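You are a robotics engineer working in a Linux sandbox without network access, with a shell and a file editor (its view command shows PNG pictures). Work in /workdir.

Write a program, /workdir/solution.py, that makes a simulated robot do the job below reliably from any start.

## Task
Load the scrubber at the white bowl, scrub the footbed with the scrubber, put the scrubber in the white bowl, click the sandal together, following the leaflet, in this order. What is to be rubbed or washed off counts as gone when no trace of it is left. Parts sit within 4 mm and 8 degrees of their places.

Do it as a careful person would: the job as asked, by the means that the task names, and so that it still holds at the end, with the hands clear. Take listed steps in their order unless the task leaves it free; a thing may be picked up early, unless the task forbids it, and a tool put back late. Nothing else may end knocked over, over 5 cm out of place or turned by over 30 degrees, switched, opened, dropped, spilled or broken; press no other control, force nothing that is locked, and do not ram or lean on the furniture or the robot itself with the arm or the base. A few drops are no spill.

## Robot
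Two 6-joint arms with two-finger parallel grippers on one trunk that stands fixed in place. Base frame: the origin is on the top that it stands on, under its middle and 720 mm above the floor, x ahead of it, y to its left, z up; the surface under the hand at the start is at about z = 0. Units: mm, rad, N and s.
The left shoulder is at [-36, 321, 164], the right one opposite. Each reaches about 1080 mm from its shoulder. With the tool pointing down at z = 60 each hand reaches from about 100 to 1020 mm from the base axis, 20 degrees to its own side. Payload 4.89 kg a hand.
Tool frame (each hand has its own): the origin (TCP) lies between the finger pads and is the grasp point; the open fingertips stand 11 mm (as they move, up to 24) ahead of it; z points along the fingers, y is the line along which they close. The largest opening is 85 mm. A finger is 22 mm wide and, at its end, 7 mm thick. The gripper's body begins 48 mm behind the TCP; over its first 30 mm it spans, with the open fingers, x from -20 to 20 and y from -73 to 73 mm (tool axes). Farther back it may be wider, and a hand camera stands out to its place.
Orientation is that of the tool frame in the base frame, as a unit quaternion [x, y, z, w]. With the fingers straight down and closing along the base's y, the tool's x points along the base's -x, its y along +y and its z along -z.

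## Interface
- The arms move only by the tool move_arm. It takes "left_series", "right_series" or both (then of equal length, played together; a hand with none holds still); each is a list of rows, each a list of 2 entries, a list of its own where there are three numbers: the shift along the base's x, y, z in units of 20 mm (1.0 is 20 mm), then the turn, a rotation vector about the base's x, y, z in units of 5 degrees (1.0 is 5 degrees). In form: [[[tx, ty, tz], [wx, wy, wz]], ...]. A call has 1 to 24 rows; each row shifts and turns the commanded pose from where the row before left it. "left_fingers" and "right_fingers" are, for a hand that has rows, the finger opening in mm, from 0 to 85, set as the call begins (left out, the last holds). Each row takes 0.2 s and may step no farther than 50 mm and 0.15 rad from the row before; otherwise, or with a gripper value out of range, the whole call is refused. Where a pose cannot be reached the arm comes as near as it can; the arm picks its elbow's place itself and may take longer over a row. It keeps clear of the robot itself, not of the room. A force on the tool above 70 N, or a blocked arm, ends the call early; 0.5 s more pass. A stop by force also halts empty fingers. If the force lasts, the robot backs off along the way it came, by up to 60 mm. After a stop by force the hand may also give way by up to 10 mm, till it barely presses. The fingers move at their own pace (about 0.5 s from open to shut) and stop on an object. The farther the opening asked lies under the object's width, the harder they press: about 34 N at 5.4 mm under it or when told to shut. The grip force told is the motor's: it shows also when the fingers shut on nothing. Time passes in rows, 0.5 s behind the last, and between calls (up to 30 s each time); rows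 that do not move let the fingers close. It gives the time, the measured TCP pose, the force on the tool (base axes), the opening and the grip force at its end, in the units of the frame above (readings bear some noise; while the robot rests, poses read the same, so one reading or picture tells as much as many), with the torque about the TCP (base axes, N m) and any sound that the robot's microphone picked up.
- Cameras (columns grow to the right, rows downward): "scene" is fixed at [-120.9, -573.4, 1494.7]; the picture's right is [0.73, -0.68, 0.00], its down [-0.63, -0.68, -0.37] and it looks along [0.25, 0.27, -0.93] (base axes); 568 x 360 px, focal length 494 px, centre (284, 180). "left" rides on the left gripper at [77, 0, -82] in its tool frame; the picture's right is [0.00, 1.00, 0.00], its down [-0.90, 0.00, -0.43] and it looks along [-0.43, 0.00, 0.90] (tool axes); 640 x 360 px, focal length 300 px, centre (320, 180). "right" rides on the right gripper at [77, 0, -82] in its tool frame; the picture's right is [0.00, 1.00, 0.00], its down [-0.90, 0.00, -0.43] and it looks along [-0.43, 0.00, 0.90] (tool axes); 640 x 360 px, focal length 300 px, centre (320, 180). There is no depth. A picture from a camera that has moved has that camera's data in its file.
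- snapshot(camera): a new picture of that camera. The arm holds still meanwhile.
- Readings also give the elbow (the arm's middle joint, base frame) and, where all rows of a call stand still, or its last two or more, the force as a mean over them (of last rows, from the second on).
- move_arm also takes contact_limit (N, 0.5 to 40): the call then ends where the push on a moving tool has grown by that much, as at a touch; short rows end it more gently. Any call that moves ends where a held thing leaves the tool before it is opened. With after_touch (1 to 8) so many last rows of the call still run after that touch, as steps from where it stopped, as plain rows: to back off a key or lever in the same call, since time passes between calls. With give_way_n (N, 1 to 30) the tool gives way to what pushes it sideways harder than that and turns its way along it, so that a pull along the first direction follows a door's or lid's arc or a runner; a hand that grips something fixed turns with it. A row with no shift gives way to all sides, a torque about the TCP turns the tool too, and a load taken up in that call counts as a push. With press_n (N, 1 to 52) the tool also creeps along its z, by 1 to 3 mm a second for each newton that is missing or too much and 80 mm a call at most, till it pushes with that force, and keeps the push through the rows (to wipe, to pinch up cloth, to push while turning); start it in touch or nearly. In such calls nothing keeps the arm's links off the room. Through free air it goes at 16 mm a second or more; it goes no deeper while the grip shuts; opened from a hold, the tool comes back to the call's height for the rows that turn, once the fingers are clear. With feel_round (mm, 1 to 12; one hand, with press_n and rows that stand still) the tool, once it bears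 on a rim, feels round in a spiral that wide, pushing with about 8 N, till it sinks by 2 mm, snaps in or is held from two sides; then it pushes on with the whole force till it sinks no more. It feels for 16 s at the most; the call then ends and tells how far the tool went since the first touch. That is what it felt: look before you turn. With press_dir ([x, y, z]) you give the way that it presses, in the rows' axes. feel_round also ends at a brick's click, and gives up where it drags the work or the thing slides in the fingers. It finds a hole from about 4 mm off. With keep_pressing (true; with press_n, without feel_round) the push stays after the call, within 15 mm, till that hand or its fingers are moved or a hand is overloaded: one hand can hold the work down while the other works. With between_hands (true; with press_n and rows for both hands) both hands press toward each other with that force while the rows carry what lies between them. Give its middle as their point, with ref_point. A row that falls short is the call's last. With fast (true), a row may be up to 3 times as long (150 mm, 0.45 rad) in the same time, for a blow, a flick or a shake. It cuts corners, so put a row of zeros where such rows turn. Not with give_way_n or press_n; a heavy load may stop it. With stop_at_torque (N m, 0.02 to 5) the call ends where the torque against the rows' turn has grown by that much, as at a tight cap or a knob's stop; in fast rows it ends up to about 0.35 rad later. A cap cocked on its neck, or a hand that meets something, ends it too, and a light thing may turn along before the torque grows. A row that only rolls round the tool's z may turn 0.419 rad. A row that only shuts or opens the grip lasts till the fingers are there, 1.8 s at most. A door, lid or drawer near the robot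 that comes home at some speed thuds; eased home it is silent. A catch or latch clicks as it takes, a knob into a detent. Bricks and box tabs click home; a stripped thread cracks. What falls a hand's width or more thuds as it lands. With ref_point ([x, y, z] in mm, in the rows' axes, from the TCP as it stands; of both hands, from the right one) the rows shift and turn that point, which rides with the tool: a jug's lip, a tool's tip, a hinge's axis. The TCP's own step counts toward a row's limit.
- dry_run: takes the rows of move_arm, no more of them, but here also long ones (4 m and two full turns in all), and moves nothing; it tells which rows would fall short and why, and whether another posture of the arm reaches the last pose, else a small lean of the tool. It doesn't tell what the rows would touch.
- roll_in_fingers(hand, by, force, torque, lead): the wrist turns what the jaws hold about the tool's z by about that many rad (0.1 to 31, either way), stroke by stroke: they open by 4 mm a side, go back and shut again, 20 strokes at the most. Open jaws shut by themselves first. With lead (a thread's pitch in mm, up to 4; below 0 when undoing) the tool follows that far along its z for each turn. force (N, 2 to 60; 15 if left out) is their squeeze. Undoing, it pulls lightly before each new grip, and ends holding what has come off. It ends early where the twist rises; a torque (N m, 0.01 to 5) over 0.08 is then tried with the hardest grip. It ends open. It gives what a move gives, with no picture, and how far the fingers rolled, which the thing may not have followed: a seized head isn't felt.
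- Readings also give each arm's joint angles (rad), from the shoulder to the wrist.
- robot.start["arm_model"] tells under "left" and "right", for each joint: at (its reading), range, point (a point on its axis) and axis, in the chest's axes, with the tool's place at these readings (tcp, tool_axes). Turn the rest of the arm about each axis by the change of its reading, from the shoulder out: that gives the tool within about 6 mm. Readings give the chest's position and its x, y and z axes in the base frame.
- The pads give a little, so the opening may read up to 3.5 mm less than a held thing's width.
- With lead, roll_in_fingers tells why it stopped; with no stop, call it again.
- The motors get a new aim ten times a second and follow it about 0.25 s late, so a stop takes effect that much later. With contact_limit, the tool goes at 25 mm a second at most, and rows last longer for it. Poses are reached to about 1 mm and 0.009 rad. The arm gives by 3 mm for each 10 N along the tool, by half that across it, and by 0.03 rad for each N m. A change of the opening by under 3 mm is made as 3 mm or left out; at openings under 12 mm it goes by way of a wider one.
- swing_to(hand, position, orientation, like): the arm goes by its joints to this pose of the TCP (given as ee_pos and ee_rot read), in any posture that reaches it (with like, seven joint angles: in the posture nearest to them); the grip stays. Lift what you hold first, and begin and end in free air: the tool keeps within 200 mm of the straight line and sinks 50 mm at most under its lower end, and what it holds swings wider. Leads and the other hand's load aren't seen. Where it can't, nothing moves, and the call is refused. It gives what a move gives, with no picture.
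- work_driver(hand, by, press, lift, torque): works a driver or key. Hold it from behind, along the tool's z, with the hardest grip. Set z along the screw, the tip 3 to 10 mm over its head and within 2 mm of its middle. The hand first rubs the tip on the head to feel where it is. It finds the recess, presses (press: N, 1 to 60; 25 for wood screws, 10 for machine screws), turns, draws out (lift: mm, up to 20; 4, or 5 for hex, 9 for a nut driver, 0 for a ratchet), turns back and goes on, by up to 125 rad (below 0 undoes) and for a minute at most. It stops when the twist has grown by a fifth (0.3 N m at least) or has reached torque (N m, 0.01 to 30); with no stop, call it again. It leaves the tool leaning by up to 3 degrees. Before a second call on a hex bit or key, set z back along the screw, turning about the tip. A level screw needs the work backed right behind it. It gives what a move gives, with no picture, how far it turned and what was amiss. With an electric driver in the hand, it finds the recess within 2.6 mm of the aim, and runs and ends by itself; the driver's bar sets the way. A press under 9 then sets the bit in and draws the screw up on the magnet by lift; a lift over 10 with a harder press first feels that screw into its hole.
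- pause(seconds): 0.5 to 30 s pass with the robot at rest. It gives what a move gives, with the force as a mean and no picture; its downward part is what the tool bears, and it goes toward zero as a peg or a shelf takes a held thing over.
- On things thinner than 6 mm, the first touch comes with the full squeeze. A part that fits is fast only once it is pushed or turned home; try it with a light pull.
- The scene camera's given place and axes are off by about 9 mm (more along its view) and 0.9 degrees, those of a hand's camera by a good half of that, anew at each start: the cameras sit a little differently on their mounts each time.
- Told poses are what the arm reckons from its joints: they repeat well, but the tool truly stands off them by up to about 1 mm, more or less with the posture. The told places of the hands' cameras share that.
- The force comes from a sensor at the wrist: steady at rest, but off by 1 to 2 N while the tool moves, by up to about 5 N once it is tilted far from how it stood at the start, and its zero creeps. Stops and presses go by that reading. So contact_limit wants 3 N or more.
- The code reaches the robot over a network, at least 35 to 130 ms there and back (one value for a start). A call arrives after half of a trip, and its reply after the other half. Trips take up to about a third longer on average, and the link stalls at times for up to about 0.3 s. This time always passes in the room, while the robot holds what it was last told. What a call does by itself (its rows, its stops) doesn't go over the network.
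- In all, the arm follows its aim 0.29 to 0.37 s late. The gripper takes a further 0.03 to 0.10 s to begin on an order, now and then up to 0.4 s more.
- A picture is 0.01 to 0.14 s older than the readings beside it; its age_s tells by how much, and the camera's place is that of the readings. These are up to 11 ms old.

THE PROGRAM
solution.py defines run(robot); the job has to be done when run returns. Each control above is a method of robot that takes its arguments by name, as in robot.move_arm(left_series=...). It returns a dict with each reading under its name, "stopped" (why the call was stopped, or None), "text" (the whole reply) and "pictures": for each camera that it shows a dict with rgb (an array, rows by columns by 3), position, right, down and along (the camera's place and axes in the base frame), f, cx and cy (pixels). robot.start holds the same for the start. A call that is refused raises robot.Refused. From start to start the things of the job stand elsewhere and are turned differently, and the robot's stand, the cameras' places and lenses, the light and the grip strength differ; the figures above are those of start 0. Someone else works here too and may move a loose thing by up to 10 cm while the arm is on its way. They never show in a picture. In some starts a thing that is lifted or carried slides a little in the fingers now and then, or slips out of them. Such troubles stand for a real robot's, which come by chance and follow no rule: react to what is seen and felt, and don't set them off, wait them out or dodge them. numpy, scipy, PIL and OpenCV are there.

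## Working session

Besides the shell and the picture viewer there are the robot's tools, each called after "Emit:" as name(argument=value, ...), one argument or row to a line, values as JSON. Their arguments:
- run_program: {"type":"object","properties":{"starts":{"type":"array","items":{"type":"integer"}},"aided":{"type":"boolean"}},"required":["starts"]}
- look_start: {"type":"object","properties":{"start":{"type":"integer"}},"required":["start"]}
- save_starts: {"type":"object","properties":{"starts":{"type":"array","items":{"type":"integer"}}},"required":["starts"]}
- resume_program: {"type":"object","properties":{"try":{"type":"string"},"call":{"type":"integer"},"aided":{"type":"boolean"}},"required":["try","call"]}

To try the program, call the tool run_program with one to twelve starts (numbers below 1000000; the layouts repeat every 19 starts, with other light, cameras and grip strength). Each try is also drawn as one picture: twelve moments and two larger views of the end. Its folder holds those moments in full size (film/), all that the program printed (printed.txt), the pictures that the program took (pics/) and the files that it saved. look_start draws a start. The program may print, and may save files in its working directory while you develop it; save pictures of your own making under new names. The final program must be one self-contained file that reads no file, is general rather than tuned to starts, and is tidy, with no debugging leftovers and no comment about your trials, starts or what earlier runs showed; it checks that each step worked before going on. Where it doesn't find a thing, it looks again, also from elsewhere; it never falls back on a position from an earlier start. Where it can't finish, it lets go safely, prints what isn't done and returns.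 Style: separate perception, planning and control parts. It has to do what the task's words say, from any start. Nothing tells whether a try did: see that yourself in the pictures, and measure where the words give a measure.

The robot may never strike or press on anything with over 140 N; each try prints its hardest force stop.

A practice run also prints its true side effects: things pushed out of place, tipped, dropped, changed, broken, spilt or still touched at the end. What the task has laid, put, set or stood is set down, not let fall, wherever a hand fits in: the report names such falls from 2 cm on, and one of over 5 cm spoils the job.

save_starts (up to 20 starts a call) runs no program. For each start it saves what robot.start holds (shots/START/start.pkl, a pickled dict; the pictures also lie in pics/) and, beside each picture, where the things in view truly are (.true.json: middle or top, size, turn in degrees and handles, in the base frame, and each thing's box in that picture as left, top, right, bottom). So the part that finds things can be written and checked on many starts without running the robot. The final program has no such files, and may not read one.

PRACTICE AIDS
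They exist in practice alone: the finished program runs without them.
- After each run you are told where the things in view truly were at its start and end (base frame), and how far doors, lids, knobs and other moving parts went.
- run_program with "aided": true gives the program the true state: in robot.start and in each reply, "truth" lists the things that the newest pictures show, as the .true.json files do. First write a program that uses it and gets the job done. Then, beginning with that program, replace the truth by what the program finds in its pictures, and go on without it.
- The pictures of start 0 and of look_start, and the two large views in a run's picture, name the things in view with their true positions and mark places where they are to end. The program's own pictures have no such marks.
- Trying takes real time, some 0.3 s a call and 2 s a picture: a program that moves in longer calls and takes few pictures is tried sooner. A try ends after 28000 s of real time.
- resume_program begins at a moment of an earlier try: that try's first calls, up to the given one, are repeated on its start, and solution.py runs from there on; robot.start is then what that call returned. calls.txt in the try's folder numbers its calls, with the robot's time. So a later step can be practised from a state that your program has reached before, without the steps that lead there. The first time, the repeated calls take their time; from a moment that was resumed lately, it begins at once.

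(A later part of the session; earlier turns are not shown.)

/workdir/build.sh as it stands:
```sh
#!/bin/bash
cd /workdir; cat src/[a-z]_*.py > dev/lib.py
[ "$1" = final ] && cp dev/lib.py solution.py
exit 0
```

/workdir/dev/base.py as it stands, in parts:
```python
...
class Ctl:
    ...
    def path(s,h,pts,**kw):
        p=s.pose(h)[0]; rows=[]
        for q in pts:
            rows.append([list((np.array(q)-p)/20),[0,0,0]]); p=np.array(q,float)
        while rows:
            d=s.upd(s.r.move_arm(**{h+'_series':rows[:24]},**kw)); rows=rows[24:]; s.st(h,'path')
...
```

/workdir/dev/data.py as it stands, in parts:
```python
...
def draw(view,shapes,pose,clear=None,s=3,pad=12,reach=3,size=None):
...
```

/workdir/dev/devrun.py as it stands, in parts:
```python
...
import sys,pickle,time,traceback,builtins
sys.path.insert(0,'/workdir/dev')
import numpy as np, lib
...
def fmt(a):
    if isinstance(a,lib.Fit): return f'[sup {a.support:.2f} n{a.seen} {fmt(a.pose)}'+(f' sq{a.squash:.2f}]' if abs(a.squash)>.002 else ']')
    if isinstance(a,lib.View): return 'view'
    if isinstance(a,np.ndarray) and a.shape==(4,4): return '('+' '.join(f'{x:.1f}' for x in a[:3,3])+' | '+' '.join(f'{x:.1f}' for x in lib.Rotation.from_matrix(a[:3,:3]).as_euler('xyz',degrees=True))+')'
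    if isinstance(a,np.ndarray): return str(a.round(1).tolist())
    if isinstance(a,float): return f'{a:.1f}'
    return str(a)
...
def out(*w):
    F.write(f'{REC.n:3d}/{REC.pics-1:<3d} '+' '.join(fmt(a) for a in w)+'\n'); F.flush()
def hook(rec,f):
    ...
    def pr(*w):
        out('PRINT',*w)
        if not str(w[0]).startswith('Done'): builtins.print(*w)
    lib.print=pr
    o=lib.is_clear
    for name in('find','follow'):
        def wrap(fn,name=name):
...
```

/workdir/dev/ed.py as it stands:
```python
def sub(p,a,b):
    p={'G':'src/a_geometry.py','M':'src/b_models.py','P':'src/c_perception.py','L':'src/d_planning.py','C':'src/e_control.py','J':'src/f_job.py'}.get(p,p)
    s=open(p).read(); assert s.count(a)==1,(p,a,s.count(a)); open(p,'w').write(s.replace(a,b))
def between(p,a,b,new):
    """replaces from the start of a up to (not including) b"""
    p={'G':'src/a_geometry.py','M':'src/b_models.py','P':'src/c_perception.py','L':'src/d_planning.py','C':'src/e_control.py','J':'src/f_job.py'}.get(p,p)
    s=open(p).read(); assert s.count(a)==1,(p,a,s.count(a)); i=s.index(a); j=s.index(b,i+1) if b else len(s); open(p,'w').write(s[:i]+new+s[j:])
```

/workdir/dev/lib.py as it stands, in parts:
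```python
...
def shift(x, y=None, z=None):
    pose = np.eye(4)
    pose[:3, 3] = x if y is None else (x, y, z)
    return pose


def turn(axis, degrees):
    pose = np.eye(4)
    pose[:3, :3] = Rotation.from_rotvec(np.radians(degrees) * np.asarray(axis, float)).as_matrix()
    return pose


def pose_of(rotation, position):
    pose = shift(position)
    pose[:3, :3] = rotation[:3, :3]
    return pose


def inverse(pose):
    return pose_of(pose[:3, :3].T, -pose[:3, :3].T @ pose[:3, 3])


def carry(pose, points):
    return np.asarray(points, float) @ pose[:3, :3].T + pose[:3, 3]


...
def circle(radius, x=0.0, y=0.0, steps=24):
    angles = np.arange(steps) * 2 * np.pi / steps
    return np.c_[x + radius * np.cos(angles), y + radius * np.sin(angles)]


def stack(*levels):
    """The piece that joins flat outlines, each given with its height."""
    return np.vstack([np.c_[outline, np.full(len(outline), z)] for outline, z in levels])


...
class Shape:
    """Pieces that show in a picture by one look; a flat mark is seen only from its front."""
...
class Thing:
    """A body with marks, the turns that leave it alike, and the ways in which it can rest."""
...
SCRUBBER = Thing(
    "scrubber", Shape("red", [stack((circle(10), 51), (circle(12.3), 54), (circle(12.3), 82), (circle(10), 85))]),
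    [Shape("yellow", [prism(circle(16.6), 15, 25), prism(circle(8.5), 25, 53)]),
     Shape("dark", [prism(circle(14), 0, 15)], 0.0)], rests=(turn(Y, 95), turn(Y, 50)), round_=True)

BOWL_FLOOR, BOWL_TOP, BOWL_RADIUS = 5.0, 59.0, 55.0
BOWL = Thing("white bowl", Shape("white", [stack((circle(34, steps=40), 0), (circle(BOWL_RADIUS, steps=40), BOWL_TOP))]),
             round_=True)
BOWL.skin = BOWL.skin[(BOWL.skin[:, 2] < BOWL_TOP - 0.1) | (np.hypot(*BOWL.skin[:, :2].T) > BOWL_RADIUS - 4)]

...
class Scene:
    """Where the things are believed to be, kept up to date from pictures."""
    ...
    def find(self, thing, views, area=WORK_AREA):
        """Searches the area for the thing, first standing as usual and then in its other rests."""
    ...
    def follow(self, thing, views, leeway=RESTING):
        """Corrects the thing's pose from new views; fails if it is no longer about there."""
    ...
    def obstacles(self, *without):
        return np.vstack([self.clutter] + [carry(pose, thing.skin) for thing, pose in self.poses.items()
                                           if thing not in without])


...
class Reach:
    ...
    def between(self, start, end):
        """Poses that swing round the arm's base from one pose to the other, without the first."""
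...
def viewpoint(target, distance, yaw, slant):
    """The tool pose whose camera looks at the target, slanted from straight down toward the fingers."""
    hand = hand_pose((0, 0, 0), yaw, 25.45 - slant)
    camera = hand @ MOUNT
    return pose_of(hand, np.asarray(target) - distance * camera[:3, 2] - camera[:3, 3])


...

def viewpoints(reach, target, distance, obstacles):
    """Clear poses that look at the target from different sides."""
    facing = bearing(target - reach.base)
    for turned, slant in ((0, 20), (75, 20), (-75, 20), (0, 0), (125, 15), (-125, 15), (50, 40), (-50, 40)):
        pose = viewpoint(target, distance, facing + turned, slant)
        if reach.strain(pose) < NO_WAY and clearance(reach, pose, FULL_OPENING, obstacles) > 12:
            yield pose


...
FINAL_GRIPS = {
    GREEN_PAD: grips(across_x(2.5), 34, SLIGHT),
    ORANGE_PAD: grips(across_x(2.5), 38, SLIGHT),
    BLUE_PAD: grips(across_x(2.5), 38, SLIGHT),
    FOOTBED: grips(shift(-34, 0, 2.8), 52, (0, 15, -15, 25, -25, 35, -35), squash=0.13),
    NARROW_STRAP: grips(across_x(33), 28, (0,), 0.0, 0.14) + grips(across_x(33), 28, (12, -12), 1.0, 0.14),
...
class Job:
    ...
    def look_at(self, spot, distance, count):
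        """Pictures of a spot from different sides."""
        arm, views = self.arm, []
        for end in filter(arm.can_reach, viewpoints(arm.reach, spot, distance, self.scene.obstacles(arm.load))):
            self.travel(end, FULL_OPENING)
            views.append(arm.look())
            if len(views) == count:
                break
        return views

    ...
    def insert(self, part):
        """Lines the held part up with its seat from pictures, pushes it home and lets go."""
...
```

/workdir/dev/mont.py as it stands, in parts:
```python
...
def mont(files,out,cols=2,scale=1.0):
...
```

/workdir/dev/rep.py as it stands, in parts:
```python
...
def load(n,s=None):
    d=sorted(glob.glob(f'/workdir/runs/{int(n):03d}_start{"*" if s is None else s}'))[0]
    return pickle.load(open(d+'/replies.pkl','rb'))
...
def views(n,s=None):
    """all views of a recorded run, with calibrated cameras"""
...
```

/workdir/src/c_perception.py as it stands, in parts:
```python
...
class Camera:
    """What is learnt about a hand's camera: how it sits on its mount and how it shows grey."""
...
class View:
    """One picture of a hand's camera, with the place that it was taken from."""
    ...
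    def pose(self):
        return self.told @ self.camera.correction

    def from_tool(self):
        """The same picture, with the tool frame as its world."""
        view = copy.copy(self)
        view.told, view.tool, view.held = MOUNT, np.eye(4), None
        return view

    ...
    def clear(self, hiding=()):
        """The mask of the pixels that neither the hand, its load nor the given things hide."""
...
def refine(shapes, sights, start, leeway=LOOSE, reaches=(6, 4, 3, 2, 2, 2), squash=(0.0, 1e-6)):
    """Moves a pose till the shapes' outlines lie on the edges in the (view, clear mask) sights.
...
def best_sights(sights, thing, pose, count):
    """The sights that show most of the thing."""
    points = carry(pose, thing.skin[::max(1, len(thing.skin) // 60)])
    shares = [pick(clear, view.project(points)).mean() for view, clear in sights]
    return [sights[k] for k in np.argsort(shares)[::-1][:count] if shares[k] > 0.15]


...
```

Emit:
run_program(
  starts=[1,2,4,7,9,15],
  aided=true,
)

```text
start 1: the program ran to its end; ended at 519 s after 452 calls; force stops 0; side effects: none; picture: runs/019_start1/film.png
truly, at the start (base frame, mm): scrubber middle [245.0, 77.0, 43.0], turned -86.0 degrees; white bowl middle [325.0, 222.0, 30.0], turned -36.0 degrees; footbed middle [255.0, -406.0, 22.0], turned -86.0 degrees; black sandal sole middle [239.0, -96.0, 15.0], turned 89.0 degrees; blue heel pad middle [434.0, -541.0, 13.0], turned 108.0 degrees; orange arch pad middle [344.0, -513.0, 14.0], turned -19.0 degrees; green ball pad middle [433.0, -423.0, 14.0], turned -36.0 degrees; wide strap middle [415.0, -290.0, 29.0], turned -49.0 degrees; narrow strap middle [375.0, -352.0, 33.0], turned -86.0 degrees; silver buckle middle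 [342.0, -419.0, 13.0], turned -86.0 degrees; white wipe middle [475.0, -141.0, 30.0], its own corners [[470.0, -63.0, 26.0], [408.0, -205.0, 2.0], [522.0, -229.0, 0.0], [494.0, -69.0, 24.0]], 58% lying open; yellow tape roll middle [480.0, -98.0, 15.0], turned -50.0 degrees; yellow hand brush middle [520.0, 12.0, 12.0], turned -73.0 degrees; pale blue toothbrush middle [415.0, 41.0, 7.0], turned 95.0 degrees; steel pump dish middle [630.0, 192.0, 95.0], slid to -0.0 (shut 0.0, open 6.0); black left sandal middle [642.0, -68.0, 40.0], turned 45.0 degrees
truly, at the end (base frame, mm): scrubber middle [244.0, 78.0, 43.0], turned -91.0 degrees; white bowl middle [325.0, 222.0, 30.0], turned -36.0 degrees; footbed middle [255.0, -406.0, 22.0], turned -86.0 degrees; bowl top [325.0, 222.0, 5.0], turned -36.0 degrees; black sandal sole middle [239.0, -96.0, 15.0], turned 89.0 degrees; blue heel pad middle [434.0, -541.0, 13.0], turned 108.0 degrees; orange arch pad middle [344.0, -513.0, 14.0], turned -19.0 degrees; green ball pad middle [433.0, -423.0, 14.0], turned -36.0 degrees; wide strap middle [415.0, -290.0, 29.0], turned -49.0 degrees; narrow strap middle [375.0, -352.0, 33.0], turned -86.0 degrees; silver buckle middle [342.0, -419.0, 13.0], turned -86.0 degrees
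truly, parts that move: steel pump dish slides from 0 (shut) to 6 (open) mm: -0 at the start, -0 to -0 on the way, -0 at the end
Setback: the white bowl is not to be seen
Setback: the white bowl is not to be seen
Setback: the white bowl is not to be seen
Setback: the white bowl is not to be seen
Setback: the white bowl is not to be seen
Setback: the white bowl is not to be seen
Setback: the white bowl is not to be seen
Setback: the white bowl is not to be seen
Not done: load the scrubber and scrub the footbed; put the scrubber in the white bowl; put the green pad in; put the orange pad in; put the blue pad in; put the footbed in; put the narrow strap in; put the wide strap in; put the buckle in

start 2: the program ran to its end; ended at 355 s after 258 calls; force stops 0; side effects: none; picture: runs/019_start2/film.png
truly, at the start (base frame, mm): white bowl middle [351.0, 257.0, 30.0], turned -89.0 degrees; footbed middle [249.0, -358.0, 22.0], turned -91.0 degrees; black sandal sole middle [269.0, -110.0, 15.0], turned -4.0 degrees; blue heel pad middle [419.0, -454.0, 14.0], turned -162.0 degrees; orange arch pad middle [417.0, -509.0, 12.0], turned -3.0 degrees; green ball pad middle [401.0, -394.0, 14.0], turned -91.0 degrees; wide strap middle [399.0, -256.0, 29.0], turned -62.0 degrees; narrow strap middle [372.0, -314.0, 33.0], turned -91.0 degrees; silver buckle middle [334.0, -378.0, 13.0], turned -91.0 degrees; horsehair polish brush middle [300.0, -880.0, 19.0], turned -78.0 degrees; white wipe middle [475.0, -91.0, 30.0], its own corners [[470.0, -13.0, 26.0], [408.0, -155.0, 2.0], [522.0, -179.0, 0.0], [494.0, -19.0, 24.0]], 58% lying open; steel dish for used swabs middle [300.0, -700.0, 9.0], turned -2.0 degrees; stain remover spray trigger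 middle [620.0, -841.0, 180.0], turned to -0.0 degrees (shut 0.0, open 20.0); yellow tape roll middle [480.0, -48.0, 15.0], turned -50.0 degrees; nail brush middle [450.0, -750.0, 17.0], turned -20.0 degrees; cream brush cup middle [310.0, -570.0, 48.0], turned -90.0 degrees
truly, at the end (base frame, mm): scrubber middle [253.0, 154.0, 43.0], turned -80.0 degrees; white bowl middle [351.0, 257.0, 30.0], turned -89.0 degrees; footbed middle [249.0, -358.0, 22.0], turned -91.0 degrees; bowl top [351.0, 257.0, 5.0], turned -89.0 degrees; black sandal sole middle [269.0, -110.0, 15.0], turned -4.0 degrees; blue heel pad middle [419.0, -454.0, 14.0], turned -162.0 degrees; orange arch pad middle [417.0, -509.0, 12.0], turned -3.0 degrees; green ball pad middle [401.0, -394.0, 14.0], turned -91.0 degrees; wide strap middle [399.0, -256.0, 29.0], turned -62.0 degrees; narrow strap middle [372.0, -314.0, 33.0], turned -91.0 degrees; silver buckle middle [334.0, -378.0, 13.0], turned -91.0 degrees
truly, parts that move: stain remover spray trigger turns from 0 (shut) to 20 (open) degrees: -0 at the start, -0 to -0 on the way, -0 at the end; steel pump dish slides from 0 (shut) to 6 (open) mm: -0 at the start, -0 to -0 on the way, -0 at the end
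Setback: the white bowl is not to be seen
Setback: the white bowl is not to be seen
Setback: the white bowl is not to be seen
Setback: the white bowl is not to be seen
Setback: the white bowl is not to be seen
Setback: the white bowl is not to be seen
Setback: the white bowl is not to be seen
Setback: the white bowl is not to be seen
Not done: load the scrubber and scrub the footbed; put the scrubber in the white bowl; put the green pad in; put the orange pad in; put the blue pad in; put the footbed in; put the narrow strap in; put the wide strap in; put the buckle in

start 4: the program ran to its end; ended at 492 s after 440 calls; force stops 0; side effects: none; picture: runs/019_start4/film.png
truly, at the start (base frame, mm): scrubber middle [239.0, 168.0, 43.0], turned -79.0 degrees; white bowl middle [357.0, 308.0, 30.0], turned 16.0 degrees; footbed middle [231.0, -344.0, 22.0], turned -98.0 degrees; bowl top [357.0, 308.0, 5.0], turned 16.0 degrees; black sandal sole middle [222.0, -37.0, 15.0], turned 79.0 degrees; blue heel pad middle [369.0, -475.0, 14.0], turned -98.0 degrees; orange arch pad middle [300.0, -480.0, 14.0], turned 32.0 degrees; green ball pad middle [378.0, -400.0, 14.0], turned -98.0 degrees; wide strap middle [370.0, -243.0, 42.0], turned -98.0 degrees; narrow strap middle [360.0, -317.0, 33.0], turned -98.0 degrees; silver buckle middle [319.0, -403.0, 13.0], turned 74.0 degrees; green screw cap middle [620.0, -610.0, 165.0], turned -90.0 degrees; blue screw cap middle [630.0, -720.0, 145.0], turned -90.0 degrees; shoe soap bottle middle [620.0, -610.0, 85.0], turned -90.0 degrees; stain remover spray trigger middle [620.0, -841.0, 180.0], turned to -0.0 degrees (shut 0.0, open 20.0); alcohol refill bottle middle [630.0, -720.0,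 75.0], turned -90.0 degrees
truly, at the end (base frame, mm): scrubber middle [237.0, 166.0, 43.0], turned -78.0 degrees; white bowl middle [357.0, 308.0, 30.0], turned 16.0 degrees; footbed middle [231.0, -344.0, 22.0], turned -98.0 degrees; bowl top [357.0, 308.0, 5.0], turned 16.0 degrees; black sandal sole middle [222.0, -37.0, 15.0], turned 79.0 degrees; blue heel pad middle [369.0, -475.0, 14.0], turned -98.0 degrees; orange arch pad middle [300.0, -480.0, 14.0], turned 32.0 degrees; green ball pad middle [378.0, -400.0, 14.0], turned -98.0 degrees; wide strap middle [370.0, -243.0, 42.0], turned -98.0 degrees; narrow strap middle [360.0, -317.0, 33.0], turned -98.0 degrees; silver buckle middle [319.0, -403.0, 13.0], turned 74.0 degrees; steel pump dish middle [630.0, 242.0, 95.0], slid to -0.0 (shut 0.0, open 6.0)
truly, parts that move: stain remover spray trigger turns from 0 (shut) to 20 (open) degrees: -0 at the start, -0 to -0 on the way, -0 at the end; steel pump dish slides from 0 (shut) to 6 (open) mm: -0 at the start, -0 to -0 on the way, -0 at the end
Setback: the left arm fell short
Setback: the white bowl is not to be seen
Setback: the white bowl is not to be seen
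Setback: the white bowl is not to be seen
Setback: the white bowl is not to be seen
Setback: the white bowl is not to be seen
Setback: the white bowl is not to be seen
Setback: the white bowl is not to be seen
Not done: load the scrubber and scrub the footbed; put the scrubber in the white bowl; put the green pad in; put the orange pad in; put the blue pad in; put the footbed in; put the narrow strap in; put the wide strap in; put the buckle in

start 7: the program ran to its end; ended at 544 s after 464 calls; force stops 0; side effects: none; picture: runs/019_start7/film.png
truly, at the start (base frame, mm): scrubber middle [246.0, 158.0, 43.0], turned -67.0 degrees; white bowl middle [345.0, 284.0, 30.0], turned 106.0 degrees; footbed middle [229.0, -369.0, 22.0], turned -89.0 degrees; bowl top [345.0, 284.0, 5.0], turned 106.0 degrees; black sandal sole middle [307.0, -61.0, 15.0], turned -86.0 degrees; blue heel pad middle [386.0, -475.0, 14.0], turned -89.0 degrees; orange arch pad middle [319.0, -461.0, 14.0], turned -89.0 degrees; green ball pad middle [382.0, -400.0, 14.0], turned -89.0 degrees; wide strap middle [350.0, -270.0, 29.0], turned 78.0 degrees; narrow strap middle [351.0, -321.0, 33.0], turned -89.0 degrees; silver buckle middle [314.0, -386.0, 13.0], turned -89.0 degrees; white wipe middle [475.0, -91.0, 30.0], its own corners [[470.0, -13.0, 26.0], [408.0, -155.0, 2.0], [522.0, -179.0, 0.0], [494.0, -19.0, 24.0]], 58% lying open; yellow tape roll middle [480.0, -48.0, 15.0], turned -50.0 degrees; black left sandal middle [642.0, -18.0, 40.0], turned 45.0 degrees; yellow hand brush middle [520.0, 62.0, 12.0], turned -73.0 degrees; horsehair polish brush middle [300.0, -880.0, 19.0], turned -78.0 degrees
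truly, at the end (base frame, mm): scrubber middle [244.0, 156.0, 43.0], turned -65.0 degrees; white bowl middle [345.0, 284.0, 30.0], turned 106.0 degrees; footbed middle [229.0, -369.0, 22.0], turned -89.0 degrees; bowl top [345.0, 284.0, 5.0], turned 106.0 degrees; black sandal sole middle [307.0, -61.0, 15.0], turned -86.0 degrees; blue heel pad middle [386.0, -475.0, 14.0], turned -89.0 degrees; orange arch pad middle [319.0, -461.0, 14.0], turned -89.0 degrees; green ball pad middle [382.0, -400.0, 14.0], turned -89.0 degrees; wide strap middle [350.0, -270.0, 29.0], turned 78.0 degrees; narrow strap middle [351.0, -321.0, 33.0], turned -89.0 degrees; silver buckle middle [314.0, -386.0, 13.0], turned -89.0 degrees; steel pump dish middle [630.0, 242.0, 95.0], slid to -0.0 (shut 0.0, open 6.0)
truly, parts that move: steel pump dish slides from 0 (shut) to 6 (open) mm: -0 at the start, -0 to -0 on the way, -0 at the end
Setback: the white bowl is not to be seen
Setback: the white bowl is not to be seen
Setback: the white bowl is not to be seen
Setback: the white bowl is not to be seen
Setback: the white bowl is not to be seen
Setback: the white bowl is not to be seen
Setback: the white bowl is not to be seen
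Setback: the white bowl is not to be seen
Not done: load the scrubber and scrub the footbed; put the scrubber in the white bowl; put the green pad in; put the orange pad in; put the blue pad in; put the footbed in; put the narrow strap in; put the wide strap in; put the buckle in

start 9: the program ran to its end; ended at 2331 s after 1747 calls; force stops 0; side effects: none; picture: runs/019_start9/film.png
truly, at the start (base frame, mm): scrubber middle [247.0, 142.0, 43.0], turned -92.0 degrees; white bowl middle [252.0, 289.0, 30.0], turned -171.0 degrees; footbed middle [267.0, -356.0, 22.0], turned -90.0 degrees; black sandal sole middle [216.0, -106.0, 15.0], turned 9.0 degrees; blue heel pad middle [433.0, -511.0, 11.0], turned 47.0 degrees; orange arch pad middle [355.0, -479.0, 14.0], turned 170.0 degrees; green ball pad middle [420.0, -390.0, 14.0], turned -90.0 degrees; wide strap middle [390.0, -235.0, 42.0], turned -90.0 degrees; narrow strap middle [390.0, -310.0, 33.0], turned -90.0 degrees; silver buckle middle [353.0, -420.0, 13.0], turned -16.0 degrees; white wipe middle [475.0, -91.0, 30.0], its own corners [[470.0, -13.0, 26.0], [408.0, -155.0, 2.0], [522.0, -179.0, 0.0], [494.0, -19.0, 24.0]], 58% lying open; yellow tape roll middle [480.0, -48.0, 15.0], turned -50.0 degrees; horsehair polish brush middle [300.0, -880.0, 19.0], turned -78.0 degrees; yellow hand brush middle [520.0, 62.0, 12.0], turned -73.0 degrees; steel dish for used swabs middle [300.0, -700.0, 9.0], turned -2.0 degrees; black left sandal middle [642.0, -18.0, 40.0], turned 45.0 degrees
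truly, at the end (base frame, mm): scrubber middle [254.0, 292.0, 48.0], turned -25.0 degrees; white bowl middle [252.0, 289.0, 30.0], turned -171.0 degrees; footbed middle [218.0, -106.0, 28.0], turned 9.0 degrees; bowl top [252.0, 289.0, 5.0], turned -171.0 degrees; black sandal sole middle [217.0, -106.0, 15.0], turned 9.0 degrees; wide strap middle [402.0, -306.0, 42.0], turned -90.0 degrees; narrow strap middle [272.0, -97.0, 47.0], turned 9.0 degrees; silver buckle middle [354.0, -420.0, 13.0], turned -16.0 degrees
truly, parts that move: steel pump dish slides from 0 (shut) to 6 (open) mm: -0 at the start, -0 to -0 on the way, -0 at the end
Setback: the white bowl is not to be seen
Setback: the white bowl is not to be seen
Setback: the white bowl is not to be seen
Setback: the white bowl is not to be seen
Setback: the white bowl is not to be seen
Setback: the white bowl is not to be seen
Setback: the fingers did not close on the green pad
Setback: the wide strap did not go home
The wide strap is not where it was.
Setback: the sole is not to be seen
Setback: the sole is not to be seen
Setback: the wide strap did not go home
The wide strap is not where it was.
Setback: the wide strap did not go home
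The wide strap is not where it was.
The sole is not where it was.
Setback: the sole was moved
The wide strap is not where it was.
The sole is not where it was.
Setback: the sole was moved
Setback: the wide strap did not go home
Not done: put the wide strap in; put the buckle in

start 15: the program ran to its end; ended at 575 s after 463 calls; force stops 0; side effects: none; picture: runs/019_start15/film.png
truly, at the start (base frame, mm): scrubber middle [254.0, 110.0, 43.0], turned -78.0 degrees; white bowl middle [342.0, 269.0, 30.0], turned -129.0 degrees; footbed middle [270.0, -350.0, 22.0], turned -95.0 degrees; bowl top [342.0, 269.0, 5.0], turned -129.0 degrees; black sandal sole middle [231.0, -78.0, 15.0], turned -164.0 degrees; blue heel pad middle [423.0, -490.0, 14.0], turned -141.0 degrees; orange arch pad middle [350.0, -452.0, 14.0], turned -95.0 degrees; green ball pad middle [420.0, -397.0, 14.0], turned -95.0 degrees; wide strap middle [403.0, -240.0, 42.0], turned -95.0 degrees; narrow strap middle [392.0, -330.0, 22.0], turned 75.0 degrees; silver buckle middle [351.0, -393.0, 13.0], turned -134.0 degrees; white wipe middle [475.0, -91.0, 30.0], its own corners [[470.0, -13.0, 26.0], [408.0, -155.0, 2.0], [522.0, -179.0, 0.0], [494.0, -19.0, 24.0]], 58% lying open; green screw cap middle [620.0, -610.0, 165.0], turned -90.0 degrees; yellow tape roll middle [480.0, -48.0, 15.0], turned -50.0 degrees; sandal leaflet middle [590.0, -390.0, 120.0], turned -90.0 degrees; yellow hand brush middle [520.0, 62.0, 12.0], turned -73.0 degrees
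truly, at the end (base frame, mm): scrubber middle [253.0, 111.0, 43.0], turned -91.0 degrees; white bowl middle [342.0, 269.0, 30.0], turned -129.0 degrees; footbed middle [270.0, -350.0, 22.0], turned -95.0 degrees; bowl top [342.0, 269.0, 5.0], turned -129.0 degrees; black sandal sole middle [231.0, -78.0, 15.0], turned -164.0 degrees; blue heel pad middle [423.0, -490.0, 14.0], turned -141.0 degrees; orange arch pad middle [350.0, -452.0, 14.0], turned -95.0 degrees; green ball pad middle [420.0, -397.0, 14.0], turned -95.0 degrees; wide strap middle [403.0, -240.0, 42.0], turned -95.0 degrees; narrow strap middle [392.0, -330.0, 22.0], turned 75.0 degrees; silver buckle middle [351.0, -393.0, 13.0], turned -134.0 degrees; steel pump dish middle [630.0, 242.0, 95.0], slid to -0.0 (shut 0.0, open 6.0)
truly, parts that move: steel pump dish slides from 0 (shut) to 6 (open) mm: -0 at the start, -0 to -0 on the way, -0 at the end
Setback: the white bowl is not to be seen
Setback: the white bowl is not to be seen
Setback: the white bowl is not to be seen
Setback: the white bowl is not to be seen
Setback: the white bowl is not to be seen
Setback: the white bowl is not to be seen
Setback: the white bowl is not to be seen
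Setback: the white bowl is not to be seen
Not done: load the scrubber and scrub the footbed; put the scrubber in the white bowl; put the green pad in; put the orange pad in; put the blue pad in; put the footbed in; put the narrow strap in; put the wide strap in; put the buckle in
```

```bash
cd /workdir; for s in 1 2 4 7 9 15; do grep "white bowl [TF]" runs/019_start$s/log.txt | head -3 | cut -c1-110; done; python3 - <<'E'
import sys; sys.path.insert(0,'dev')
import rep; from data import *; from devrun import fmt
ims=[]
for s,p in ((7,(345,284)),(15,(342,269))):
  W=rep.views(19,s)
  for k in (7,8,16): ims.append(draw(W[k],[BOWL.body],shift(*p,0),size=(400,300),reach=4))
mont(ims,'v/a.png',3)
E
```

```text
 45/13  find white bowl True [sup 0.55 n308 (326.1 220.6 -2.6 | -0.0 0.0 0.8)] 
 65/16  follow white bowl False [sup 0.54 n168 (329.5 222.8 -2.5 | -0.0 0.0 0.8)] moved 4.0 0.0
 81/20  find white bowl False [sup 0.08 n371 (391.0 337.0 0.5 | -0.0 -0.0 17.6)] moved 133.3 16.8
 45/13  find white bowl False [sup 0.52 n290 (352.7 256.7 -2.5 | -0.0 0.0 2.2)] 
 82/22  find white bowl False [sup 0.36 n52 (341.0 261.7 0.1 | -0.0 0.0 -3.7)] 
105/29  find white bowl False [sup 0.43 n29 (374.8 295.1 0.1 | -0.0 -0.0 0.0)] 
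 45/13  find white bowl True [sup 0.61 n256 (361.8 307.3 -5.5 | -0.0 0.0 2.6)] 
 84/17  follow white bowl False [sup 0.19 n164 (365.1 313.8 -5.5 | -0.0 0.0 2.6)] moved 7.4 0.0
100/21  find white bowl False [sup 0.47 n324 (358.0 307.7 -5.0 | 0.0 0.0 9.5)] moved 3.8 6.9
 45/13  find white bowl True [sup 0.58 n271 (348.5 282.7 -4.8 | -0.0 0.0 -0.5)] 
 67/16  follow white bowl False [sup 0.34 n156 (350.3 287.6 -4.7 | 0.0 0.0 -0.5)] moved 5.2 0.0
 83/20  find white bowl False [sup 0.08 n399 (252.9 416.4 -0.3 | 0.0 -0.0 -1.1)] moved 164.4 0.7
 45/13  find white bowl True [sup 0.64 n261 (253.6 288.5 -3.0 | -0.0 0.0 -2.1)] 
 67/16  follow white bowl False [sup 0.53 n162 (256.0 293.1 -3.0 | 0.0 -0.0 -2.1)] moved 5.2 0.0
 83/20  find white bowl False [sup 0.46 n318 (253.5 288.4 -4.9 | 0.0 0.0 -2.8)] moved 1.8 0.7
 45/13  find white bowl True [sup 0.60 n286 (344.4 268.4 -4.5 | 0.0 0.0 -0.0)] 
 68/16  follow white bowl False [sup 0.46 n157 (347.3 272.2 -4.4 | 0.0 0.0 -0.0)] moved 4.7 0.0
 84/20  find white bowl False [sup 0.09 n458 (259.0 385.9 -0.6 | -0.0 -0.0 6.6)] moved 145.4 6.6
```

View /workdir/v/a.png

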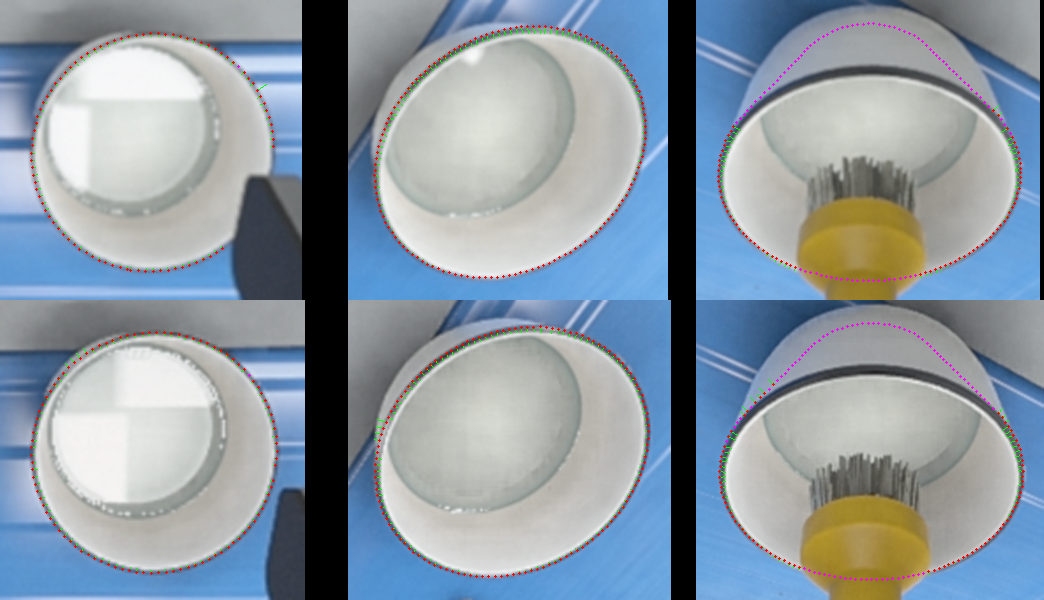

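```bash
cd /workdir; for s in 1 2 4 7 9 15; do tail -1 runs/019_start$s/log.txt; done; python3 - <<'E'
import sys; sys.path.insert(0,'dev')
import rep; from data import *; from devrun import fmt
D=[]
for s,p in ((1,(325,222)),(2,(351,257)),(4,(357,308)),(7,(345,284)),(15,(342,269)),(9,(252,289))):
  W=rep.views(19,s); D.append((p,[w for w in W[7:22] if w.hand=='left']))
def score(shape):
  t=[]
  for p,W in D:
    S=best_sights([(w,w.clear()) for w in W],BOWL,shift(*p,0),5)
    f=refine([shape],S,shift(*p,0),(1,1,0.01,.01,.01,.01),(3,2,2)); t.append((f.support,np.hypot(*(f.pose[:2,3]-p))))
  return np.mean(t,0).round(2)
for r in (52,53,54):
  print(r,[(z,score(Shape('white',[stack((circle(r,steps=48),z))],front=Z)).tolist()) for z in (58,60,62)])
for rb in (44,46,48,50): print(rb,score(Shape('white',[stack((circle(rb,steps=40),0),(circle(54.5,steps=40),59))])))
E
```

```text
452/112 real 1063.1 cpu 30.2
258/72  real 724.5 cpu 25.8
440/101 real 967.9 cpu 28.9
464/112 real 1149.9 cpu 32.7
1747/369 real 6606.8 cpu 143.5
463/112 real 1205.2 cpu 33.1
52 [(58, [0.36, 1.74]), (60, [0.45, 1.11]), (62, [0.48, 1.68])]
53 [(58, [0.48, 1.72]), (60, [0.77, 0.59]), (62, [0.69, 0.82])]
54 [(58, [0.54, 1.36]), (60, [0.7, 0.89]), (62, [0.51, 0.83])]
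44 [0.48 0.86]
46 [0.49 0.94]
48 [0.5  0.83]
50 [0.45 1.13]
```

```bash
cd /workdir; python3 - <<'E'
import sys; sys.path.insert(0,'/workdir/dev')
from ed import *
between('M','BOWL_FLOOR, BOWL_TOP','BOWL.skin =','''BOWL_FLOOR, BOWL_TOP, BOWL_RADIUS = 5.0, 60.5, 55.0
BOWL = Thing("white bowl", Shape("white", [stack((circle(47, steps=40), 0), (circle(BOWL_RADIUS, steps=40), BOWL_TOP))], 0.0),
             [Shape("white", [stack((circle(53.4, steps=48), BOWL_TOP))], front=Z)], round_=True)
''')
sub('L','''def viewpoints(reach, target, distance, obstacles):
    """Clear poses that look at the target from different sides."""''','''def viewpoints(reach, target, distance, obstacles, aside=0.0):
    """Clear poses that look at the target from different sides, or past a load in the hand."""''')
sub('L','pose = viewpoint(target, distance, facing + turned, slant)','pose = viewpoint(target, distance, facing + turned, slant) @ shift(0, np.copysign(aside, turned), 0)')
sub('J','''        for end in filter(arm.can_reach, viewpoints(arm.reach, spot, distance, self.scene.obstacles(arm.load))):
''','''        ends = viewpoints(arm.reach, spot, distance, self.scene.obstacles(arm.load), 130.0 if arm.load else 0.0)
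        for end in filter(arm.can_reach, ends):
''')
sub('dev/devrun.py',"        out('PRINT',*w)\n","""        out('PRINT',*w)
        if str(w[0]).startswith('Setback'):
            import cfg; rec.sb=rec.__dict__.get('sb',0)+1
            if rec.sb>cfg.MAXSB: builtins.print(*w); raise RuntimeError('dev cap')
""")
E
echo -e "SKIP=[]\nMAXSB=4" > dev/cfg.py; ./build.sh; python3 - <<'E'
import sys; sys.path.insert(0,'dev')
import rep; from data import *; from devrun import fmt
import lib
seen=[]; o=lib.is_clear; lib.is_clear=lambda f,s:(seen.append(f),o(f,s))[1]
for s,p in ((1,(325,222)),(2,(351,257)),(4,(357,308)),(7,(345,284)),(15,(342,269)),(9,(252,289))):
  W=rep.views(19,s); sc=Scene(); r=sc.find(BOWL,W[7:14]); a=fmt(seen[-1])
  v=W[17 if s==4 else 16]; v.held=(SCRUBBER,shift(34.5,0,62)@turn(Y,-30)@turn(X,180)@turn(Z,0))
  v.held=(SCRUBBER,inverse(FINAL_GRIPS[SCRUBBER][0].tool))
  r2=sc.follow(BOWL,[v],(4,4,.1,.02,.02,.02)); print(s,p,a[:40],fmt(seen[-1])[:40])
E
F='force on the tool changed'; grep -v "$F" runs/019_start9/log.txt | awk '/narrow strap in/{f=1} f' | head -24 | cut -c1-120
```

```text
1 (325, 222) [sup 0.98 n289 (324.8 221.5 -0.5 | 0.0 - [sup 0.83 n160 (325.7 221.9 -0.4 | 0.0 -
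2 (351, 257) [sup 0.97 n261 (351.0 256.9 -0.2 | 0.0 - [sup 0.00 n0 (351.0 256.9 -0.2 | 0.0 -0.
4 (357, 308) [sup 0.99 n215 (357.6 307.6 -0.0 | -0.0  [sup 0.79 n154 (358.2 309.0 -0.0 | -0.0 
7 (345, 284) [sup 0.91 n244 (344.9 283.6 0.0 | 0.0 -0 [sup 0.81 n150 (345.5 284.3 0.0 | 0.0 -0
15 (342, 269) [sup 0.97 n262 (341.9 269.1 -0.6 | 0.0 0 [sup 0.82 n150 (342.8 269.7 -0.6 | 0.0 0
9 (252, 289) [sup 0.98 n219 (253.2 288.2 0.2 | -0.0 0 [sup 0.85 n155 (253.5 289.2 0.1 | -0.0 0
616/134 PRINT Done: put the narrow strap in
621/135 follow wide strap True [sup 0.95 n172 (390.3 -235.5 8.3 | 0.0 0.0 90.1)] moved 0.4 0.4
624/135 grip wide strap (390.3 -235.5 75.4 | -180.0 -0.0 -179.9) 1.6 36.4 4.8 [-0.2, 0.7, 3.2]
627/136 in hand wide strap [sup 0.87 n166 (-3.3 0.8 72.7 | -179.5 0.3 89.6) sq0.08]
631/137 in hand wide strap [sup 0.82 n170 (-2.9 0.7 72.4 | -179.2 0.5 89.9) sq0.08]
634/138 in hand wide strap [sup 0.84 n168 (-3.0 0.6 72.5 | -179.2 0.3 90.0) sq0.08]
634/138 follow sole True [sup 0.73 n597 (216.2 -104.2 -0.6 | -0.0 -0.0 9.2)] moved 1.3 0.6
637/139 in hand wide strap [sup 0.70 n197 (7.2 0.7 62.8 | -177.5 0.8 89.3) sq0.08]
637/139 follow sole True [sup 0.70 n852 (216.3 -104.2 -0.7 | -0.0 -0.0 9.3)] moved 0.1 0.0
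639/139 felt [0.2, 0.9, 14.8] [-0.1, 1.7, 2.8] False
643/139 pressed [0.9, 0.5, 13.0] [0.3, 1.9, 4.2] False
646/140 in hand wide strap [sup 0.70 n200 (11.5 0.6 61.7 | -173.2 0.9 89.5) sq0.08]
646/140 follow sole False [sup 0.50 n315 (216.4 -104.9 -1.0 | -0.0 -0.0 8.9)] moved 0.8 0.4
662/144 find sole True [sup 0.58 n366 (216.6 -105.0 -0.2 | -0.0 0.0 9.3)] moved 1.0 0.1
665/144 felt [-0.0, 0.5, 13.7] [0.1, 0.1, 1.3] False
669/144 pressed [0.6, 0.5, 11.8] [0.5, 0.6, 1.8] False
672/145 in hand wide strap [sup 0.76 n199 (14.1 0.8 60.3 | -170.6 1.3 89.9) sq0.08]
672/145 follow sole False [sup 0.52 n326 (216.3 -104.8 -0.9 | 0.0 -0.0 8.9)] moved 0.8 0.4
688/149 find sole False [sup 0.52 n364 (217.1 -109.6 0.2 | 0.0 0.0 6.1)] moved 4.6 3.3
711/156 find sole True [sup 0.77 n1055 (216.5 -104.8 0.0 | -0.0 0.0 9.2)] moved 0.3 0.1
720/156 felt [-0.5, 0.8, 14.3] [-0.2, 0.6, 2.2] False
724/156 pressed [-0.2, 2.0, 11.5] [-0.4, 3.6, 4.7] False
727/157 in hand wide strap [sup 0.69 n177 (16.6 0.9 59.0 | -168.0 1.3 90.1) sq0.08]
727/157 follow sole False [sup 0.45 n338 (216.8 -105.3 -0.6 | -0.0 0.0 9.2)] moved 0.8 0.0
```

```bash
cd /workdir; python3 - <<'E'
import sys; sys.path.insert(0,'dev')
import rep; from data import *; from devrun import fmt
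W=rep.views(19,9)
def P(x,y,z,a,b,c): return pose_of(Rotation.from_euler('xyz',(a,b,c),degrees=True).as_matrix(),(x,y,z))
sq=np.diag((1,.92,1,1)); sh=[WIDE_STRAP.body,STUD]
ims=[draw(W[k].from_tool(),sh,sq@p,size=(420,620),pad=25) for k,p in ((136,P(0,0,67.4,180,0,90)),(138,P(-3,.6,72.5,-179.2,.3,90)),(139,P(-3,.6,72.5,-179.2,.3,90)))]
mont(ims,'v/a.png',3)
for k in (135,136,137,138,139): print(k,W[k].truth.get('wide strap',{}).get('centre'),W[k].truth.get('wide strap',{}).get('foot_top_z'),W[k].tool[:3,3].round(1))
E
```

```text
135 [390.0, -235.0, 42.0] [8.0, 77.0] [ 390.8 -235.5  145.9]
136 [390.0, -235.0, 86.0] [52.0, 120.0] [ 390.5 -235.7  120.9]
137 [158.0, -116.0, 124.0] [90.0, 159.0] [ 158.4 -117.2  158.9]
138 [267.0, -101.0, 125.0] [90.0, 160.0] [ 267.6 -102.   159.2]
139 [213.0, -107.0, 82.0] [46.0, 117.0] [ 212.7 -108.5  115.6]
```

View /workdir/v/a.png

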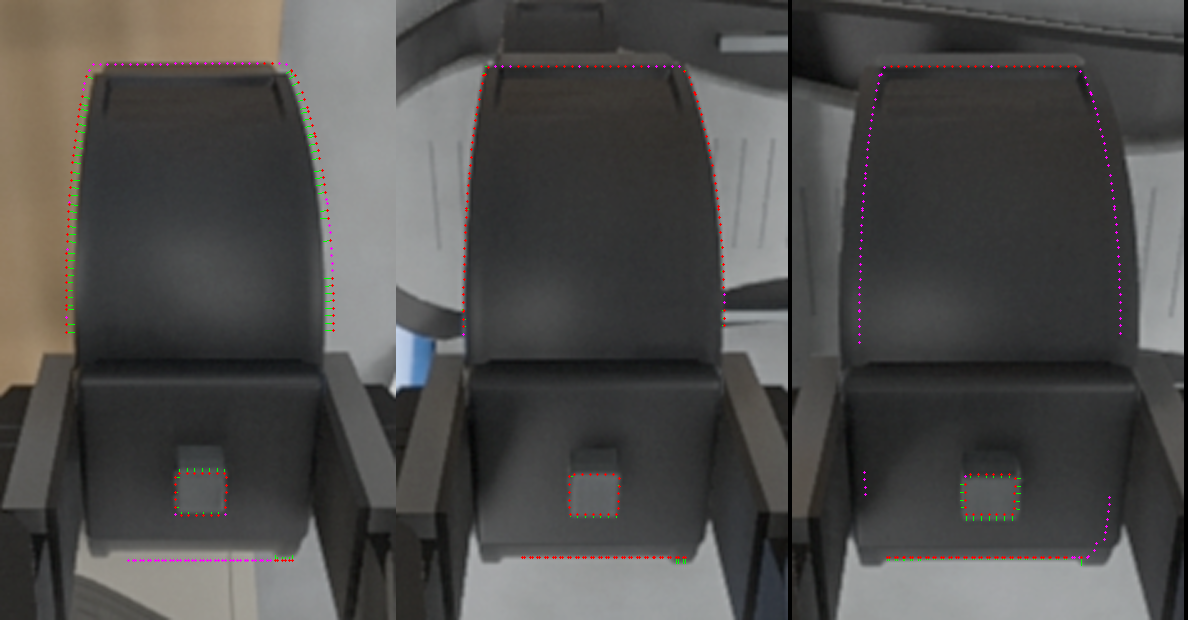

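```bash
cd /workdir; cat > dev/slides.py <<'E'
import sys,glob; sys.path.insert(0,'/workdir/dev')
import rep,re; from data import *
N={t.name:n for t,n in TN.items()}
for d in sum((sorted(glob.glob(f'/workdir/runs/{int(n):03d}_start*')) for n in sys.argv[1:]),[]):
    n,s=re.findall(r'(\d+)_start(\d+)',d)[0]; st,log=rep.load(n,s); seq=[]
    def flush():
        if len(seq)>1:
            a=np.array([x[1] for x in seq]); ch=np.abs(np.diff(a,axis=0)); 
            for k in np.where((ch[:,:3].max(1)>2.0)|(ch[:,3]>3))[0]:
                if not seq[k][3]: print(n,s,seq[k][0],'call',seq[k+1][2],a[k].round(0).tolist(),'->',a[k+1].round(0).tolist())
        seq.clear()
    for line in open(d+'/log.txt'):
        m=re.match(r'\s*(\d+)/\S+\s+(grip|in hand|felt|touch|dip) ?([a-z ]+?)? [\[(\-0-9]',line)
        if not m: continue
        if m[2]=='grip': flush(); continue
        if m[2]!='in hand':
            if seq: seq[-1][3]=True
            continue
        name,kw,r=log[int(m[1])-1]; pic=r['pictures'][kw['camera']]; v=View(Camera(),pic,0)
        t=[t for t in r.get('truth',[]) if t['name']==N[m[3]]]
        if t: seq.append([m[3],np.r_[carry(inverse(v.tool),t[0]['centre']),t[0].get('tilt',0)],int(m[1]),False])
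    flush()
E
python3 dev/slides.py 15 16 18 19 | grep -v "footbed.*9.0\]" | head -30
```

```text
015 3 scrubber call 82 [14.0, -0.0, 25.0, 1.0] -> [14.0, 0.0, 28.0, 1.0]
016 3 green pad call 69 [1.0, 1.0, 21.0, 2.0] -> [1.0, 0.0, 25.0, 1.0]
016 3 orange pad call 94 [-3.0, 1.0, 26.0, 27.0] -> [-4.0, -0.0, 26.0, 0.0]
016 3 footbed call 284 [-35.0, 0.0, 18.0, 0.0] -> [-33.0, -1.0, 26.0, 27.0]
016 3 footbed call 290 [-33.0, -1.0, 26.0, 25.0] -> [-35.0, -1.0, 21.0, 14.0]
016 4 footbed call 214 [33.0, -1.0, 20.0, 0.0] -> [33.0, -1.0, 19.0, 4.0]
016 4 footbed call 268 [34.0, -0.0, 20.0, 0.0] -> [34.0, -0.0, 20.0, 4.0]
016 4 footbed call 322 [34.0, -1.0, 19.0, 0.0] -> [34.0, -1.0, 18.0, 4.0]
018 0 orange pad call 91 [-1.0, -0.0, 26.0, 27.0] -> [-3.0, 1.0, 25.0, 0.0]
018 0 wide strap call 255 [21.0, 42.0, 18.0, 97.0] -> [20.0, 42.0, 22.0, 3.0]
018 3 orange pad call 91 [-2.0, 0.0, 25.0, 25.0] -> [-3.0, -0.0, 25.0, 2.0]
018 5 orange pad call 111 [0.0, -0.0, 19.0, 0.0] -> [-0.0, -0.0, 22.0, 1.0]
018 5 blue pad call 140 [-1.0, 1.0, 21.0, 23.0] -> [-1.0, 0.0, 21.0, 1.0]
018 5 narrow strap call 204 [-0.0, -0.0, 32.0, 0.0] -> [-0.0, 0.0, 37.0, 0.0]
019 9 orange pad call 512 [1.0, 0.0, 20.0, 0.0] -> [1.0, 0.0, 22.0, 0.0]
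019 9 blue pad call 541 [-0.0, -1.0, 20.0, 17.0] -> [1.0, 0.0, 20.0, 1.0]
019 9 wide strap call 948 [3.0, 1.0, 30.0, 2.0] -> [2.0, 0.0, 35.0, 2.0]
019 9 wide strap call 1117 [1.0, 0.0, 33.0, 0.0] -> [-0.0, 1.0, 39.0, 1.0]
019 9 wide strap call 1328 [-1.0, 0.0, 34.0, 1.0] -> [-1.0, 0.0, 40.0, 1.0]
```

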